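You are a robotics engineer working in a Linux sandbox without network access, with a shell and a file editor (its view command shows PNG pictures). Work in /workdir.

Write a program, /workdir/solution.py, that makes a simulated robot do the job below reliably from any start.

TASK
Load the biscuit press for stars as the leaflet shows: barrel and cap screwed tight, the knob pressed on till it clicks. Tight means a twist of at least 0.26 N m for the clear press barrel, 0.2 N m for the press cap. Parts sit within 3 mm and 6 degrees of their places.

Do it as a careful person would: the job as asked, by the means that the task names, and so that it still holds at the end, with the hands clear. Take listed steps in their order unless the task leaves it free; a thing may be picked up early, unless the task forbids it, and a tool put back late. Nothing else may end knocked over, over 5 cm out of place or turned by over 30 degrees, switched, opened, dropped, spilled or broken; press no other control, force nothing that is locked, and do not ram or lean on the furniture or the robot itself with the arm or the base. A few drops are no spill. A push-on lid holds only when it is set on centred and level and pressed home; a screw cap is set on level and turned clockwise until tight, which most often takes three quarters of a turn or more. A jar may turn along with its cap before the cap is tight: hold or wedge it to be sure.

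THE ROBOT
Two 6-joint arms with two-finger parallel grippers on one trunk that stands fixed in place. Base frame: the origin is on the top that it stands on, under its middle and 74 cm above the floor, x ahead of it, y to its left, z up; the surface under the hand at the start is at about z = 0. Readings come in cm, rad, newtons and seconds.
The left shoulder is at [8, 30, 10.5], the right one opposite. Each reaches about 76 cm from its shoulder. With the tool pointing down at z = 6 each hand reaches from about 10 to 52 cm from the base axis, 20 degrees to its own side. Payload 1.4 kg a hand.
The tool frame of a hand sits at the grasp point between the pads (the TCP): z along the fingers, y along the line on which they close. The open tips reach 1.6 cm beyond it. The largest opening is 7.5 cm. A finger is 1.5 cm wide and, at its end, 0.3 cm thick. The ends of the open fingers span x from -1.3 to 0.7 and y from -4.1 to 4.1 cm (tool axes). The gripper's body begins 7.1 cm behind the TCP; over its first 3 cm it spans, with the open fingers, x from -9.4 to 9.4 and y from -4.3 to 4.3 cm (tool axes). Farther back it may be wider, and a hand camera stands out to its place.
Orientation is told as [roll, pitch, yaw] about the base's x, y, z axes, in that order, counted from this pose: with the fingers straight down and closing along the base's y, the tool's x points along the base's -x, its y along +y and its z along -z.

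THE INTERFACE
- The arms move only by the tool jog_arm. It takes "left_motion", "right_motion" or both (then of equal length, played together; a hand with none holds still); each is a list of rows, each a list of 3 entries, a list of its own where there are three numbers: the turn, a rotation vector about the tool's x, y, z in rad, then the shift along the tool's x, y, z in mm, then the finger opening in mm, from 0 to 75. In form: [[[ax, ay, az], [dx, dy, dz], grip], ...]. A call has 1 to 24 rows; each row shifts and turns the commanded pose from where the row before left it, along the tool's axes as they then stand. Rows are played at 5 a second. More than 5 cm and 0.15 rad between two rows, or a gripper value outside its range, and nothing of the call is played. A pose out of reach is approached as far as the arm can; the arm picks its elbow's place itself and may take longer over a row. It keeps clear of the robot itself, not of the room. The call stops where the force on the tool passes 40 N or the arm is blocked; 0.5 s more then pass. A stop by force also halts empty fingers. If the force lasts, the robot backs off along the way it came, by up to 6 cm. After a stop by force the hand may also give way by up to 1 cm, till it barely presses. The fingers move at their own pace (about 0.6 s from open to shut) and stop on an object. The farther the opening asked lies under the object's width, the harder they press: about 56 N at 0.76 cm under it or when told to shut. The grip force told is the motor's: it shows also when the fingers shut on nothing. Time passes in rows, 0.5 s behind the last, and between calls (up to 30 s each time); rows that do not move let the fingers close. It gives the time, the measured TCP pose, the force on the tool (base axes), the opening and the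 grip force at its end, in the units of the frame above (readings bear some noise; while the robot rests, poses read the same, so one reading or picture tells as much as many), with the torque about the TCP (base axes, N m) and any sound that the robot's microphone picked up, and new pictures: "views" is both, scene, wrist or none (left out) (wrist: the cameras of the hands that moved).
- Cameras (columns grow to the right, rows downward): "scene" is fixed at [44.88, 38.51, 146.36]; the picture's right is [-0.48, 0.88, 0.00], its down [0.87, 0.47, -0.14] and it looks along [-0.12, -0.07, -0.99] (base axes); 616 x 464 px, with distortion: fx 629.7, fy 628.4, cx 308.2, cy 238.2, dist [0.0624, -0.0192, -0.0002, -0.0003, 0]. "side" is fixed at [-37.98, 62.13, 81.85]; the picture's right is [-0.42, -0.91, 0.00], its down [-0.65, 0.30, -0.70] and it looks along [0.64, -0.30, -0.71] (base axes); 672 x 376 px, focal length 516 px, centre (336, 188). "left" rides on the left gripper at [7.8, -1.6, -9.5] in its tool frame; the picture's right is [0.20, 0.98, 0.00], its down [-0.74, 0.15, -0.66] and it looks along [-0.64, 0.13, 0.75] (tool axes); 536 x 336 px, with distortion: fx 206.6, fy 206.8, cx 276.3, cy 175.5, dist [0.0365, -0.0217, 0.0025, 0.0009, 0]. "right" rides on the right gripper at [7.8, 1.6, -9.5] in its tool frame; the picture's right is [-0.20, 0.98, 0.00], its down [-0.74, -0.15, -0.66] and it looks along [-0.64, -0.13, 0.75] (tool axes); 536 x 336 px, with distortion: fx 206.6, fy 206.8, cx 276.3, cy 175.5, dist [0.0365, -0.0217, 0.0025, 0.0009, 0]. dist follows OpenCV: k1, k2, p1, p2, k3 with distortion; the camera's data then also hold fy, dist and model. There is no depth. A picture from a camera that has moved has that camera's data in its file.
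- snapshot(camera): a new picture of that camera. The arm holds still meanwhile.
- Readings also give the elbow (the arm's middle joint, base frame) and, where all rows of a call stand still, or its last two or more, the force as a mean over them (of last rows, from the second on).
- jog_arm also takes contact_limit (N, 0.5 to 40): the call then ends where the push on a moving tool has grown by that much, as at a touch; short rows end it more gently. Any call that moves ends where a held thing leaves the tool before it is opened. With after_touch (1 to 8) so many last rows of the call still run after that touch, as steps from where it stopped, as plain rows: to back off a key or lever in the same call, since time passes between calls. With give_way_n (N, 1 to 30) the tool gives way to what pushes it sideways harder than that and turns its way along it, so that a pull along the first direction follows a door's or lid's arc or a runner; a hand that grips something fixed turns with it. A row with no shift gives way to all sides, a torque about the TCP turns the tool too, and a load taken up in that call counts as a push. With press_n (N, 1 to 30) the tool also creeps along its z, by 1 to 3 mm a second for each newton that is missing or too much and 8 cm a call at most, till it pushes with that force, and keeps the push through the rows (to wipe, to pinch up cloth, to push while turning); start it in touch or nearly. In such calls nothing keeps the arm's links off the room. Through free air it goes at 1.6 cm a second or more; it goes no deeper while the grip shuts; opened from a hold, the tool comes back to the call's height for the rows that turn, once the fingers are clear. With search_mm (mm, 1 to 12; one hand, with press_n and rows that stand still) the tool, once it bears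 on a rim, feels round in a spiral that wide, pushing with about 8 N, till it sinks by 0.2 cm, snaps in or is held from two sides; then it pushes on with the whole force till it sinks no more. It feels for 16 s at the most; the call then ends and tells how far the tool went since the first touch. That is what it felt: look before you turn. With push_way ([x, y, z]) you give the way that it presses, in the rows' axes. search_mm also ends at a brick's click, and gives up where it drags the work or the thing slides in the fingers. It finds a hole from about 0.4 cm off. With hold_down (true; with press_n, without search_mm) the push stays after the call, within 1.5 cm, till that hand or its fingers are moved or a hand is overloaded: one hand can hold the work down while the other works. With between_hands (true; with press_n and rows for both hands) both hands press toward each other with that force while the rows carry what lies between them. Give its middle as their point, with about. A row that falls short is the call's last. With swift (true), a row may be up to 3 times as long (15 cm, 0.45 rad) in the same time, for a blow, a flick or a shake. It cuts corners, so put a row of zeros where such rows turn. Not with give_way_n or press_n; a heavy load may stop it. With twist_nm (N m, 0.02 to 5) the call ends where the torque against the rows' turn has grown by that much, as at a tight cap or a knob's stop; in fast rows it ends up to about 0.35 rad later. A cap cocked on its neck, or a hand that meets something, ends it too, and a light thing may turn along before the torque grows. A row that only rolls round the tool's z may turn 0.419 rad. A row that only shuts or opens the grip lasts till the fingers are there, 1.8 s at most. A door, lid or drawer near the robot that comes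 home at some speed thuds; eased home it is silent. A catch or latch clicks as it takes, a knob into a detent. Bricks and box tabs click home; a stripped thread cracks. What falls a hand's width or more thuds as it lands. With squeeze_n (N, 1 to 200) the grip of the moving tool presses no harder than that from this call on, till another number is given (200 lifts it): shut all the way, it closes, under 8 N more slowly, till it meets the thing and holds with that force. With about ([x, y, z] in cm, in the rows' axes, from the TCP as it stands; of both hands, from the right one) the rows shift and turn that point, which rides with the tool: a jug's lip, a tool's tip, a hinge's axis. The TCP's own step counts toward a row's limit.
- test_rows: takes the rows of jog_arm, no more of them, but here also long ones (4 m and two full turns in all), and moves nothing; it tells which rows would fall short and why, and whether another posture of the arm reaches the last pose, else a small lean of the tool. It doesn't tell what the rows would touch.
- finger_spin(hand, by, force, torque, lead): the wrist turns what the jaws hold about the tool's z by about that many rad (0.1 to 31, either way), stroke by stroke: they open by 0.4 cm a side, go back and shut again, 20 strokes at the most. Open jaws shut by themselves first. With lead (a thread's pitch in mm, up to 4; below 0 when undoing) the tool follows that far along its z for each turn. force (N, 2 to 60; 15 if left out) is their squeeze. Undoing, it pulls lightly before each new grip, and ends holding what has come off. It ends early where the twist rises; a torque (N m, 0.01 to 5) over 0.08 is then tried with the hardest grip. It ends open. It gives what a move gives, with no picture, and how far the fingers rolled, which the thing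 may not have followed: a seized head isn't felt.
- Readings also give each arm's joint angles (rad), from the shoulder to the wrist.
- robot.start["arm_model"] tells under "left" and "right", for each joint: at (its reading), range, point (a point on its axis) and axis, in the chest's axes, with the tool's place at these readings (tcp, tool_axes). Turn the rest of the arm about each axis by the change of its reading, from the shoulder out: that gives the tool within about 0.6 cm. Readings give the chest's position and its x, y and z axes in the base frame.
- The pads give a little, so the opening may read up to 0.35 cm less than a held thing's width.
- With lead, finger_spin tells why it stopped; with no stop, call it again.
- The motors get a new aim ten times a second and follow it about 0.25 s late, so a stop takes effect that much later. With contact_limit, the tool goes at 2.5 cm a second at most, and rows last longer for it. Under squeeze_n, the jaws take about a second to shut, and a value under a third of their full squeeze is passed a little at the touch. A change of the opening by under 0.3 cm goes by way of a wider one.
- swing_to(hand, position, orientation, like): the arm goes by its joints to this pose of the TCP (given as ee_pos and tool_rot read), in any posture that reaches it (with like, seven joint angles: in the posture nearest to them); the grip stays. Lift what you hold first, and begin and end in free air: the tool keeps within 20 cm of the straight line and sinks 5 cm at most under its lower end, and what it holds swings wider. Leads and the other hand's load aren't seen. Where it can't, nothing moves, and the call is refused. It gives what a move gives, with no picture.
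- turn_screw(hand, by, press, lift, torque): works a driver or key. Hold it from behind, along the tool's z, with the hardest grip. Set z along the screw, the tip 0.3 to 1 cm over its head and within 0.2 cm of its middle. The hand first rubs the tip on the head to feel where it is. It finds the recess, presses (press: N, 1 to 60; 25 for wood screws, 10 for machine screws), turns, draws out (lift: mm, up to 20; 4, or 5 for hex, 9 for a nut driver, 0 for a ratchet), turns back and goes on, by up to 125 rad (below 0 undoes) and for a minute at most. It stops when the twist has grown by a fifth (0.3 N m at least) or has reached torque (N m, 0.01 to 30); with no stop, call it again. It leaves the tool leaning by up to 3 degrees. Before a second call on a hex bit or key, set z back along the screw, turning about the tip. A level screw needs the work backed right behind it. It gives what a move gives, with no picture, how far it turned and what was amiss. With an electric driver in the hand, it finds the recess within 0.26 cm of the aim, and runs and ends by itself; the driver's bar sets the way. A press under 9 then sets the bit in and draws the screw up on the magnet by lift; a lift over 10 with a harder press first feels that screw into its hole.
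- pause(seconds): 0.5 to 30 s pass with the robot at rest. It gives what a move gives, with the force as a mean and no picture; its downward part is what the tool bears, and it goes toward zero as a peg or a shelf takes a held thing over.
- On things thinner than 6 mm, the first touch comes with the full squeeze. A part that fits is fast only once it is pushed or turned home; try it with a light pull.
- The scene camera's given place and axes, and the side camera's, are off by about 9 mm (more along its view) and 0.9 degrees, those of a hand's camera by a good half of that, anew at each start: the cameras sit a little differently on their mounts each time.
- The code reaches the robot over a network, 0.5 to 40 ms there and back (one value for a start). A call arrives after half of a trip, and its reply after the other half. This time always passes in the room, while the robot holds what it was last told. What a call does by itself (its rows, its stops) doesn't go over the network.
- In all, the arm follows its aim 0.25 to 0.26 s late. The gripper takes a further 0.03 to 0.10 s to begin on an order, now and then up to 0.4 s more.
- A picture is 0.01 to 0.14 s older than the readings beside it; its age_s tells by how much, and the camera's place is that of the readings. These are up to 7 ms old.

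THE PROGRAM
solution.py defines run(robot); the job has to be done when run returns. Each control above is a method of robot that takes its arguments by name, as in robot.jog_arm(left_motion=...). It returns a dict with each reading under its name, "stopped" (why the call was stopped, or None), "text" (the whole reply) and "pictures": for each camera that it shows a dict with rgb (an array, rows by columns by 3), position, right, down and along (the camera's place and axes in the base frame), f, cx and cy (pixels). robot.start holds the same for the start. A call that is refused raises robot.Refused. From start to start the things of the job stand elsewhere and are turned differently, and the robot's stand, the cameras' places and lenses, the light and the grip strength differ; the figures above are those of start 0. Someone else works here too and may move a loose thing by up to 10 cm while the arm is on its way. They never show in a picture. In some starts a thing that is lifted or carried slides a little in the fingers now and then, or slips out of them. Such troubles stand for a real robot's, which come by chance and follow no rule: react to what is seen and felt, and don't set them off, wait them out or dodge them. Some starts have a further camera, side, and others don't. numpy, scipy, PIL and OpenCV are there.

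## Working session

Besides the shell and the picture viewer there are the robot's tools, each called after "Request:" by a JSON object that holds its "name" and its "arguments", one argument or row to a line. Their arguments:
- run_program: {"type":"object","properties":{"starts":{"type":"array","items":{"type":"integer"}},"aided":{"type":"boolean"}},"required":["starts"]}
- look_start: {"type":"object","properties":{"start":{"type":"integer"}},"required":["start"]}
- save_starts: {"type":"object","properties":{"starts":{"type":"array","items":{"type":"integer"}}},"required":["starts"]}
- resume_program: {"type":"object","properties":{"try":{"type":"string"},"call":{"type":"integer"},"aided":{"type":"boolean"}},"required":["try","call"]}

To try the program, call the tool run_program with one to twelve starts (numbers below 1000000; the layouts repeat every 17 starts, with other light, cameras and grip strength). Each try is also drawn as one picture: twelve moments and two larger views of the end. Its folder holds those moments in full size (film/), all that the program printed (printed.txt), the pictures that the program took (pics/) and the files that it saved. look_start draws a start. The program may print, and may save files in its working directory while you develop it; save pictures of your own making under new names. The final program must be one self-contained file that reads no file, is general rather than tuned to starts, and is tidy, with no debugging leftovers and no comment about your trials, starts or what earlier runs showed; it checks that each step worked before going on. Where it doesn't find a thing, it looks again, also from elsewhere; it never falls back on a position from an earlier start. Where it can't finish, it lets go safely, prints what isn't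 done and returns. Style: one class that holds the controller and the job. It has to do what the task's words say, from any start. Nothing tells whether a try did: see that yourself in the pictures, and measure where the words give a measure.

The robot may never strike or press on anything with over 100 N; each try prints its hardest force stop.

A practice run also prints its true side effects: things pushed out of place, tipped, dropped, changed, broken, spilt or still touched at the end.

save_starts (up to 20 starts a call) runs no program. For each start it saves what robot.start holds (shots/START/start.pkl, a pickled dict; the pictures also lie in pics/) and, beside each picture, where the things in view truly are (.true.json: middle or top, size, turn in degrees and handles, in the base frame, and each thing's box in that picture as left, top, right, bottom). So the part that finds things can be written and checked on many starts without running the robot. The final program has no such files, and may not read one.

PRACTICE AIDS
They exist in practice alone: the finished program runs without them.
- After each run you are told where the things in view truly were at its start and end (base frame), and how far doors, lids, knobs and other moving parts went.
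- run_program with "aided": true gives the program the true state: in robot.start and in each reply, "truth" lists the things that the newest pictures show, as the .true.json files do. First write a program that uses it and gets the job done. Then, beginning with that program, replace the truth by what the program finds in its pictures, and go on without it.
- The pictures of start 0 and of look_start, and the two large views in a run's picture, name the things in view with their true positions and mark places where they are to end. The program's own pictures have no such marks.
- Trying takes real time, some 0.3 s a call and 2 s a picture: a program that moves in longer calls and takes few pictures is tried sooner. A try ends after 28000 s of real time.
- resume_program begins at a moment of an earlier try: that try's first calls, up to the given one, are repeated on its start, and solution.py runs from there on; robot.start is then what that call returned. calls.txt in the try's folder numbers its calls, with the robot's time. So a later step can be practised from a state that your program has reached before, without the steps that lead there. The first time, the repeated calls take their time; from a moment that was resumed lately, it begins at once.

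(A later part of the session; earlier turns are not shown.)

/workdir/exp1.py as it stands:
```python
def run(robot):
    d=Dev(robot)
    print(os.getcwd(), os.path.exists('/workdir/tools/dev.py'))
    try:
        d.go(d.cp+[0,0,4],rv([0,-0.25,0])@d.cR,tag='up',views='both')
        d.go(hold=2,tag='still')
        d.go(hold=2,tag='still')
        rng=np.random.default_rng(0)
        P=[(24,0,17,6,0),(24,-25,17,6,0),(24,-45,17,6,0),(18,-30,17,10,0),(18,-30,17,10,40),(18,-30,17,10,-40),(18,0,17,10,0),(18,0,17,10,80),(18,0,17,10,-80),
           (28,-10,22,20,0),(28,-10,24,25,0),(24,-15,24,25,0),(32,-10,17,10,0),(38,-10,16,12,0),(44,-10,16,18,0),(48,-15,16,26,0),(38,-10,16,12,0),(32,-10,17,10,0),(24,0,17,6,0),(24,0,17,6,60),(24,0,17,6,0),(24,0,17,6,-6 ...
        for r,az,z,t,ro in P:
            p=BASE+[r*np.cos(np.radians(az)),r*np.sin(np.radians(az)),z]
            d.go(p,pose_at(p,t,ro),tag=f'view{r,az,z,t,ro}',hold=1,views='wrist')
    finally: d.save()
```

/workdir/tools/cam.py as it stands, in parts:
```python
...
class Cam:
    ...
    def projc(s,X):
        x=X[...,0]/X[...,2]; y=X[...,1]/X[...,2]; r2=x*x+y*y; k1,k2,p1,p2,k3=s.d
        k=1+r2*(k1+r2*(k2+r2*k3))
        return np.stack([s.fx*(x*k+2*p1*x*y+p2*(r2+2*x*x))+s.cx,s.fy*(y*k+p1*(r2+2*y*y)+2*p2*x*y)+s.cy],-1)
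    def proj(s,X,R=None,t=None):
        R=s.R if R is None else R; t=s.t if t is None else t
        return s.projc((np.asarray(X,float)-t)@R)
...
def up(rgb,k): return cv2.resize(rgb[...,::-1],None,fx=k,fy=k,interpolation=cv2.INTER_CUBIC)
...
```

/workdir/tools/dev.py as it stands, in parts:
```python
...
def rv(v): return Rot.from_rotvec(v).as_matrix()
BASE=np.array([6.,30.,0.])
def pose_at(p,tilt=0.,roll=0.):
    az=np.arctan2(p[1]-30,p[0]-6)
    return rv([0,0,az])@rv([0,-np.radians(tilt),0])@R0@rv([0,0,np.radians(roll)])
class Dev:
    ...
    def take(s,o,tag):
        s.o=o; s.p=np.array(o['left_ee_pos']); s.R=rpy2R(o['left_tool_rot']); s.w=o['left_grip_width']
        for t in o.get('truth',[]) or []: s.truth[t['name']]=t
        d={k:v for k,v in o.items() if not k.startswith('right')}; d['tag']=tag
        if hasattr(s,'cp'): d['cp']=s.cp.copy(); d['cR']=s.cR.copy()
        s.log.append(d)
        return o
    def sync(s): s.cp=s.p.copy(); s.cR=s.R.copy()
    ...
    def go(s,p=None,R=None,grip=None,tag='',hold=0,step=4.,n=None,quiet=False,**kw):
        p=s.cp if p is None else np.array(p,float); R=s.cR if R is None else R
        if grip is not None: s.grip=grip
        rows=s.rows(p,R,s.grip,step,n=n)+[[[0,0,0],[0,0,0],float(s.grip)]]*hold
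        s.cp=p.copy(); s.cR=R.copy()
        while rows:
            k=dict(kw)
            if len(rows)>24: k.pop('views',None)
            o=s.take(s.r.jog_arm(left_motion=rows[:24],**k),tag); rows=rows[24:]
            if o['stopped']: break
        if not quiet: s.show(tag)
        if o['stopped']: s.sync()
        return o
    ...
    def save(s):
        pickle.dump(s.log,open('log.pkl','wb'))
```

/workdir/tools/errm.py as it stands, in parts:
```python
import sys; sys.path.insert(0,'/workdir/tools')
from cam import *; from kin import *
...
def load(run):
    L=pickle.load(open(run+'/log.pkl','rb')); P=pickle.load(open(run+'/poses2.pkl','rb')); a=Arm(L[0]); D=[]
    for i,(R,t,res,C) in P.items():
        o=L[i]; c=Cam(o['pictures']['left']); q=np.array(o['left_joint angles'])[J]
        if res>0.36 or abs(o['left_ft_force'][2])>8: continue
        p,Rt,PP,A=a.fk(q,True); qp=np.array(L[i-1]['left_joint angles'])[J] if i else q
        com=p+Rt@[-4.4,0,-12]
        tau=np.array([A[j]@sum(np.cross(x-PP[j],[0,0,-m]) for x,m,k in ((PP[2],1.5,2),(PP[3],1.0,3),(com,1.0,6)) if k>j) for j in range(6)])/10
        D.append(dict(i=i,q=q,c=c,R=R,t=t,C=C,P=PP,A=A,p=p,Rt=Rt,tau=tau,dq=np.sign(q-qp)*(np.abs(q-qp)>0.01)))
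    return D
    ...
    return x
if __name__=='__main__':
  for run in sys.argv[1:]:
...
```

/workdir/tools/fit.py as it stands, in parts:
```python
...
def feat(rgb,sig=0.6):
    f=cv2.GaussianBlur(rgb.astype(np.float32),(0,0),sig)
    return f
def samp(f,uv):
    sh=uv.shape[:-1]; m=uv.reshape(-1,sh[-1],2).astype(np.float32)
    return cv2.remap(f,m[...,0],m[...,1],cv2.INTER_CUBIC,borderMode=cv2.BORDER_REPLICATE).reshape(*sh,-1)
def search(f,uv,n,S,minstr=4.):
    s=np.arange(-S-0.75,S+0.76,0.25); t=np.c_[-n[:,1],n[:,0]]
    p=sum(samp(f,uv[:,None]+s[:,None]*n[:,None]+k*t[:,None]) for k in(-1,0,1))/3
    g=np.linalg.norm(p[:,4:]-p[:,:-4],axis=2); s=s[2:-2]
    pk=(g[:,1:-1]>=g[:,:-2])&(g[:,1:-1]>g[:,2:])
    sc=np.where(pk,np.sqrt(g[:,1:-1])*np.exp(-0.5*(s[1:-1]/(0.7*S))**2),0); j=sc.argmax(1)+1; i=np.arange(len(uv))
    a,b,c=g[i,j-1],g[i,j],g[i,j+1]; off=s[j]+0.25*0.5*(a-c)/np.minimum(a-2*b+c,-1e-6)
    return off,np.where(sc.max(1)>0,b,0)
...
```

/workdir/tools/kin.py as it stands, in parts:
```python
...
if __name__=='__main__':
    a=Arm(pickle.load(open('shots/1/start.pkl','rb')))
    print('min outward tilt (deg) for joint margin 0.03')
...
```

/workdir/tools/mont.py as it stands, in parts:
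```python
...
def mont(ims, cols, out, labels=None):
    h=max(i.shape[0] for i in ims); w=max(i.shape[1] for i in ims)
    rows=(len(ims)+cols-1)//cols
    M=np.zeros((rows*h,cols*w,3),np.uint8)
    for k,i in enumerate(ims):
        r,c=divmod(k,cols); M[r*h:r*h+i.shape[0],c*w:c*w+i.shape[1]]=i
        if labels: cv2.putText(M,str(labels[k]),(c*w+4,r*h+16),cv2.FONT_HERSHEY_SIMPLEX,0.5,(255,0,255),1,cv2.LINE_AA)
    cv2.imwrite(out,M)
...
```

View /workdir/out/m.png

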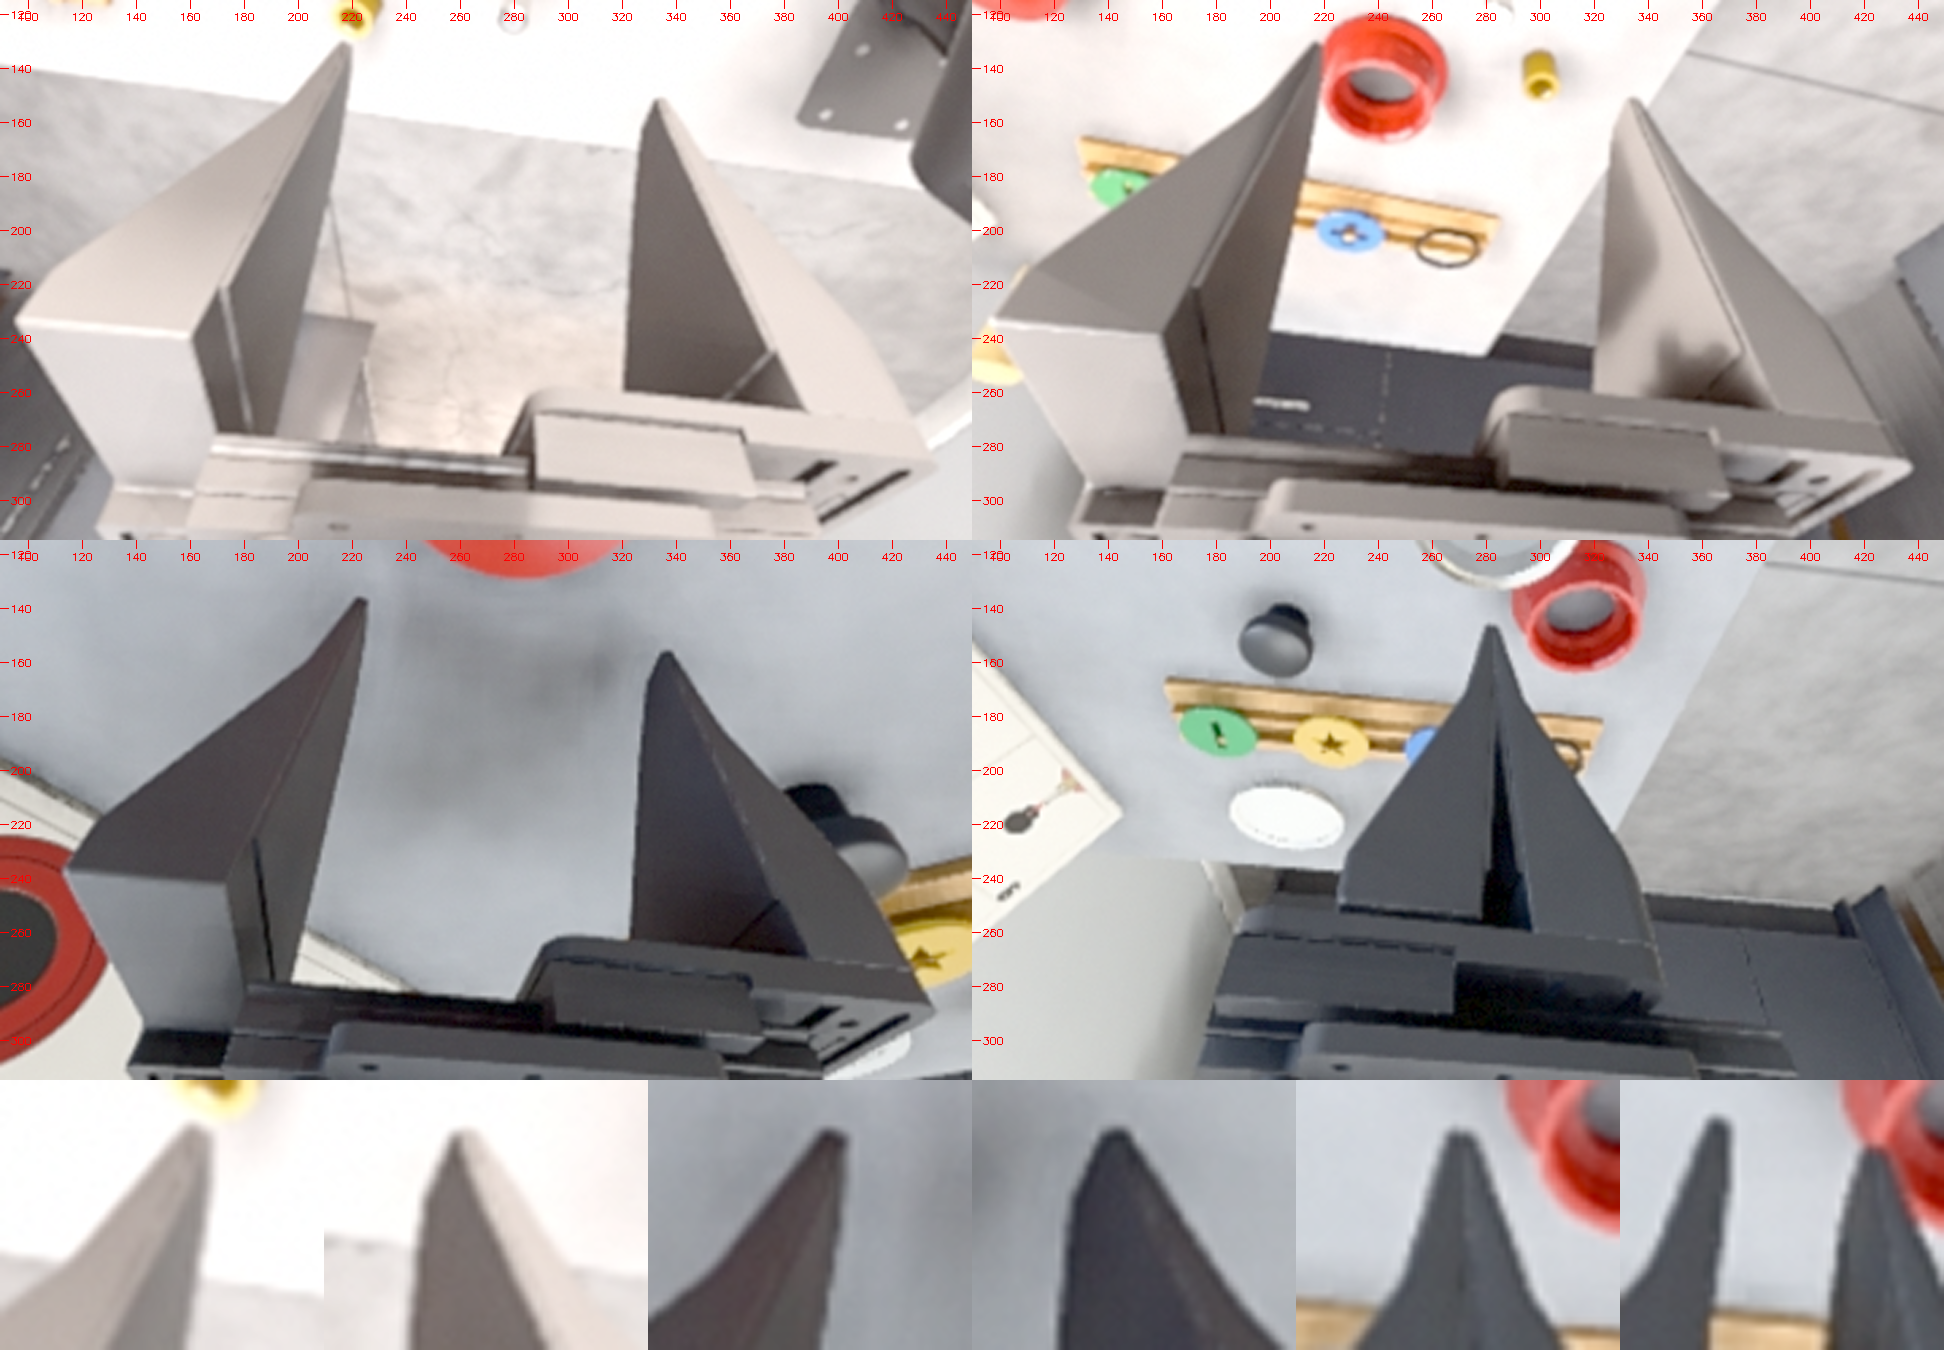

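```bash
cd /workdir; cat > tools/fing.py <<'E'
import sys,glob; sys.path.insert(0,'/workdir/tools')
from fit import *; from kin import *; from mont import mont
from scipy.optimize import least_squares
np.set_printoptions(precision=3,suppress=True,linewidth=200)
MT=np.array([7.8,-1.6,-9.53]); u,_,v=np.linalg.svd(np.array([[0.203,0.979,0],[-0.7385,0.153,-0.6565],[-0.643,0.133,0.754]]).T); MR=u@v
def pose(m): return MR@rv(m[:3]),MT+m[3:]
def pts(V,w,u=None):
    X=[];T=[];I=[]
    for s in(-1,1):
        W=V*[1,s,1]+[0,s*w/2,0]
        for i,n in enumerate(NS):
            for f in (np.arange(n)+.5)/n: X.append(W[i]+f*(W[i+1]-W[i])); T.append((W[i+1]-W[i])*s)
    return np.array(X),np.array(T)
NS=[24,12,2,5,30]
if __name__=='__main__':
    L2=pickle.load(open('runs/005_start6/log.pkl','rb')); L1=pickle.load(open('runs/004_start1/log.pkl','rb'))
    c=Cam(L2[15]['pictures']['left']); R,t=pose(np.r_[np.radians([-.42,.12,.17]),0.27,-.16,-.8])
    V=[]
    for a,b in (((125,220),(405,240)),((203,161),(355,186)),((221,137),(340,157)),((225,136),(335,156)),((225.5,147),(330,168)),((202,255),(324,258))):
        def f(x):
            return np.r_[c.proj(x*[1,-1,1]-[0,3.75,0],R,t)-a,c.proj(x+[0,3.75,0],R,t)-b]*([1,1,1,.1] if a[1]==255 else 1)
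        r=least_squares(f,np.zeros(3)); V.append(r.x); print(r.x,r.fun)
    V=np.array(V); V[3:,1]=0
    D=[]
    for d in sorted(glob.glob('shots/*'),key=lambda s:int(s[6:])):
        st=pickle.load(open(d+'/start.pkl','rb')); D.append((int(d[6:]),st['pictures']['left']['rgb'],7.5))
    D+=[(6,L2[i]['pictures']['left']['rgb'],w) for i,w in((15,7.5),(19,7.5),(3,5.5),(4,3.5),(23,7.5))]+[(1,L1[i]['pictures']['left']['rgb'],7.5) for i in(12,27)]
    ids=sorted({d[0] for d in D}); M=np.zeros((len(ids),6)); F=[feat(d[1]) for d in D]
    def uvn(V,w,m):
        X,T=pts(V,w); uv=c.proj(X,*pose(m)); d=c.proj(X+.01*T,*pose(m))-uv; d/=np.linalg.norm(d,axis=1)[:,None]; return uv,np.c_[d[:,1],-d[:,0]]
    for k,s in enumerate(ids):
        j=[d[0] for d in D].index(s); g=np.log(F[j].mean(2)+20); best=-9
        X,T=pts(V,7.5); uv,n=uvn(V,7.5,np.zeros(6))
        for tx in np.arange(-1.2,1.21,.1):
            for ty in np.arange(-1.2,1.21,.1):
                TT=np.array([[tx,ty,tz] for tz in np.arange(-1.5,1.51,.25)])@MR.T
                u=c.projc((X[None]-MT-TT[:,None])@MR)
                sc=np.clip(samp(g,u-1.5*n)-samp(g,u+1.5*n),-.3,.3)[...,0].mean(1)
                if np.abs(sc).max()>best: best=np.abs(sc).max(); M[k,3:]=TT[np.abs(sc).argmax()]; sg=np.sign(sc[np.abs(sc).argmax()])
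    print('sign',sg)
    free=np.ones((6,3),bool); free[3:,1]=False; V0=V.copy()
    for S in(3,2,2,1.5,1.5):
        O=[]
        for d,f in zip(D,F):
            uv,n=uvn(V,d[2],M[ids.index(d[0])]); off,st=search(f,uv,n,S); O.append((uv+off[:,None]*n,n,st>10))
        def res(x):
            W=V.copy(); W[free]=x[:free.sum()]; m=x[free.sum():].reshape(-1,6); P={w:pts(W,w)[0] for w in(7.5,5.5,3.5)}
            return np.concatenate([((c.proj(P[d[2]],*pose(m[ids.index(d[0])]))-o[0])*o[1]).sum(1)[o[2]] for d,o in zip(D,O)]+[(m/([.008]*3+[.4]*3)).ravel()*.35,(W-V0).ravel()*.3])
        r=least_squares(res,np.r_[V[free],M.ravel()],loss='soft_l1',f_scale=.4,x_scale='jac',max_nfev=8); V[free]=r.x[:free.sum()]; M=r.x[free.sum():].reshape(-1,6); print(np.median(np.abs(r.fun)))
    print(V); 
    for s,m in zip(ids,M):
        if s in (0,1,2,3,6,7): print(s,np.degrees(m[:3]),m[3:])
    print('mean',np.degrees(M[:,:3].mean(0)),M[:,3:].mean(0),'sd',np.degrees(M[:,:3].std(0)),M[:,3:].std(0))
    pickle.dump((V,dict(zip(ids,M))),open('out/fing.pkl','wb')); ims=[]
    for d in D[:6]+D[-5:-2]:
        im=up(d[1],2)
        for u in uvn(V,d[2],M[ids.index(d[0])])[0]: cv2.circle(im,tuple(np.round(((u+.5)*2-.5)*16).astype(int)),12,(0,255,0),-1,cv2.LINE_AA,4)
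        ims.append(im[230:560,200:860])
    mont(ims,3,'out/m.png')
E
time python3 tools/fing.py
```

```text
[-0.107  2.778 -4.788] [ 0.599 -5.544 -0.823  6.636]
[ 1.317  0.231 -2.326] [-0.111  0.727  0.125 -0.803]
[ 1.577 -0.23  -0.277] [ 0.036 -0.205 -0.038  0.222]
[ 1.402 -0.382  0.096] [-0.084  0.484  0.089 -0.521]
[ 0.705 -0.465 -0.123] [-0.295  1.787  0.315 -1.916]
[-3.479 -0.185 -4.559] [ 0.007 -0.079 -0.009  0.853]
sign 1.0
0.5898223646118085
0.2778225844036213
0.2533225509245946
0.20939400448356482
0.18448703348606113
[[ 1.248  2.603 -7.398]
 [ 1.045  0.58  -2.066]
 [ 0.884  0.068  1.374]
 [ 1.269  0.     0.795]
 [-0.451  0.     0.889]
 [-3.87   0.    -3.998]]
0 [-0.844  0.64  -0.719] [-0.133  0.477 -0.144]
1 [-0.739  0.238 -0.251] [ 0.096 -0.055 -1.163]
2 [ 0.348 -0.667 -0.821] [ 0.073  0.31  -0.915]
3 [ 0.442  0.584 -0.588] [ 0.613  0.077 -1.572]
6 [-0.427 -0.038 -0.402] [ 0.453 -0.328 -1.348]
7 [-0.161  0.773 -0.647] [-0.139 -0.561 -0.355]
mean [ 0.062  0.006 -0.555] [ 0.156  0.02  -0.639] sd [0.503 0.64  0.313] [0.466 0.321 0.63 ]
real	0m31.513s
user	0m37.096s
sys	0m0.362s
```

View /workdir/out/m.png

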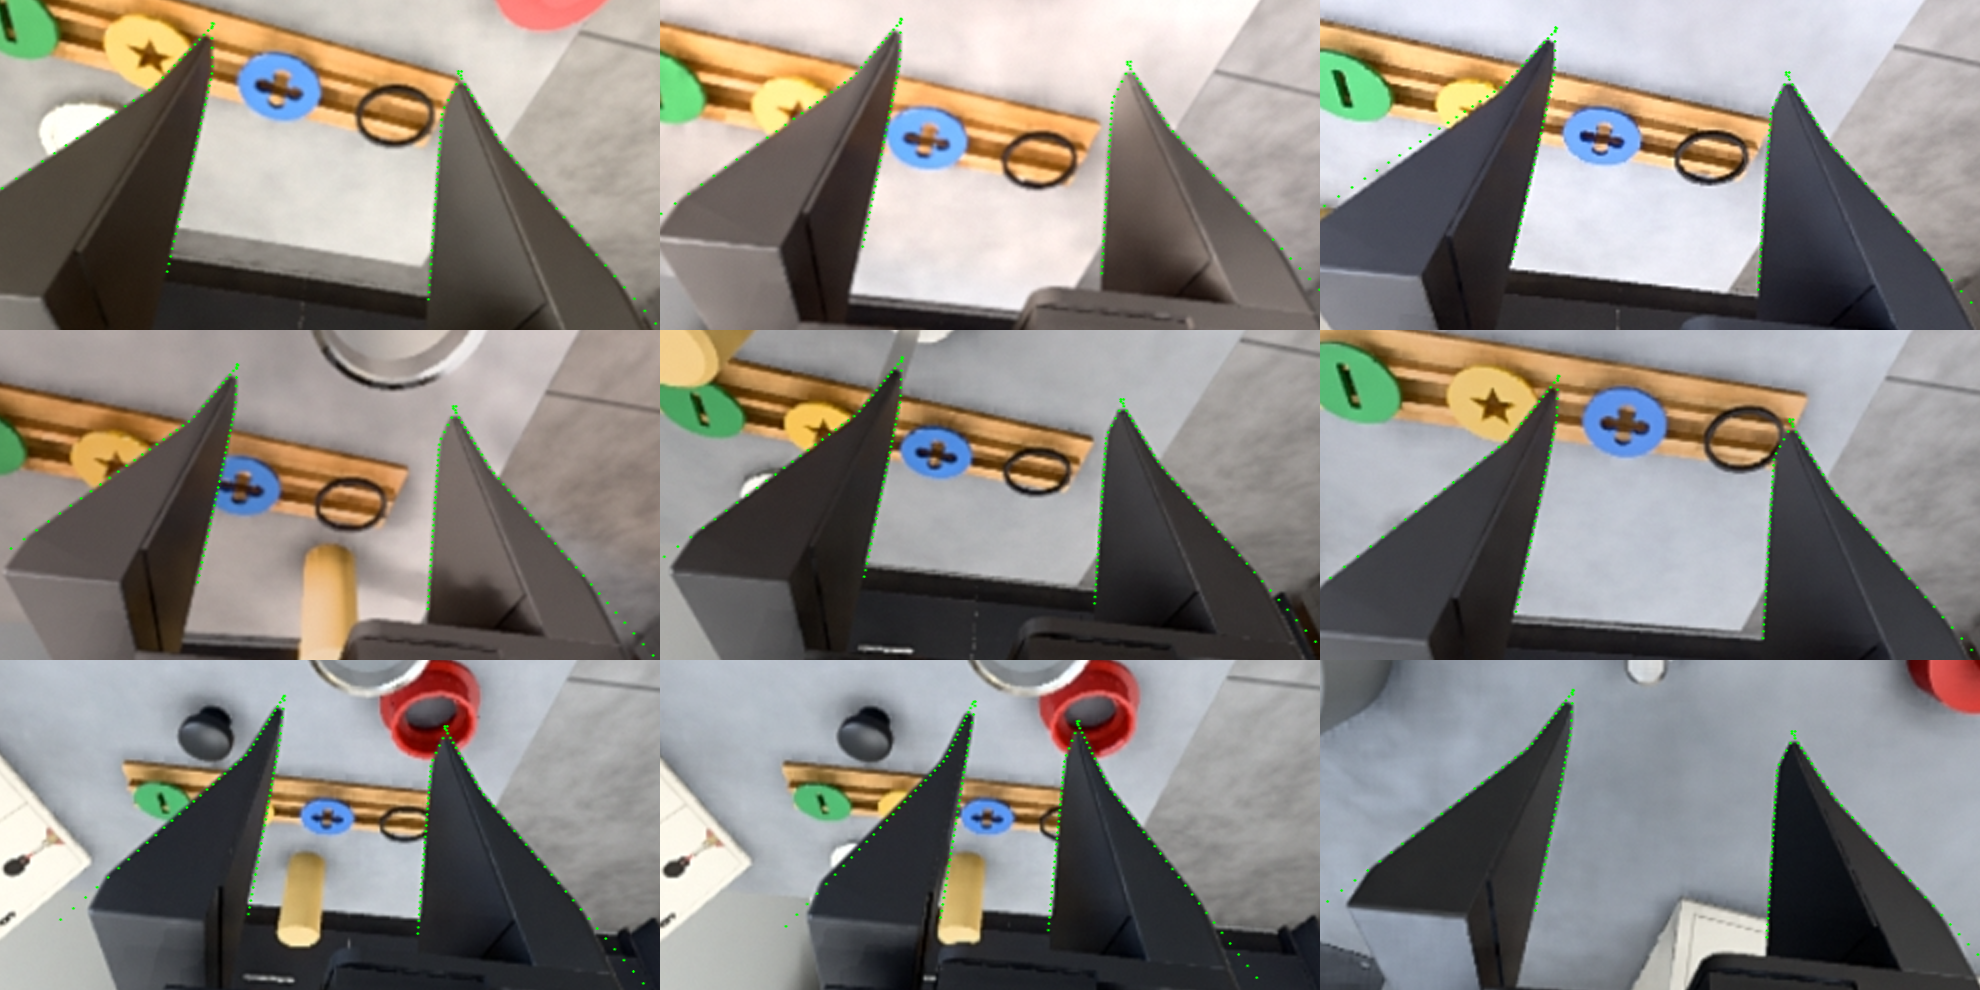

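```bash
cd /workdir; python3 - <<'E'
s=open('tools/dev.py').read()
s=s.replace("if o['stopped']: s.sync()","if o['stopped'] or 'out of reach' in o['text']: s.sync()")
s+='''    def polar(s,r,az,z,t,ro=0,**kw):
        p=BASE+[r*np.cos(np.radians(az)),r*np.sin(np.radians(az)),z]
        return s.go(p,pose_at(p,t,ro),**kw)
'''
open('tools/dev.py','w').write(s)
E
cat > exp3.py <<'E'
def run(robot):
    d=Dev(robot)
    try:
        d.go(d.cp+[0,0,2.5],tag='up')
        for k,(r,az,z,t,ro,g) in enumerate([(33,0,16.5,7,0,75),(43,-3,17,18,0,75),(41,-22,17,16,0,45),(27,-35,16.5,4,0,15),(17,-55,16,4,0,75),(15,-70,16,8,60,45),(16,-35,16,6,-50,75),(17,0,16,4,0,75),(26,-10,24,22,0,75),(27,-12,16.5,4,70,75),(27,-12,16.5,4,-60,75)]):
            d.polar(r,az,z,t,ro,grip=g,tag=f'view{r,az,z,t,ro}',hold=1,views='both' if k in(1,5) else 'wrist')
            if k==5: d.take(robot.snapshot(camera='side'),'side') if 'side' in robot.start['pictures'] else 0
        d.polar(27,-10,16,6,0,tag='f0')
        p=d.cp.copy(); R=d.cR.copy()
        for ax in ([0,1,0],[1,0,0],[0,0,-1]):
            for k in (1,2,3,4,6,8,7,6,5,4,3,2,0): d.go(p+np.array(ax)*k*0.1,tag=f'step{ax}{k}')
    finally: d.save()
E
cat tools/dev.py exp3.py > solution.py
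```

```text
(no output)
```

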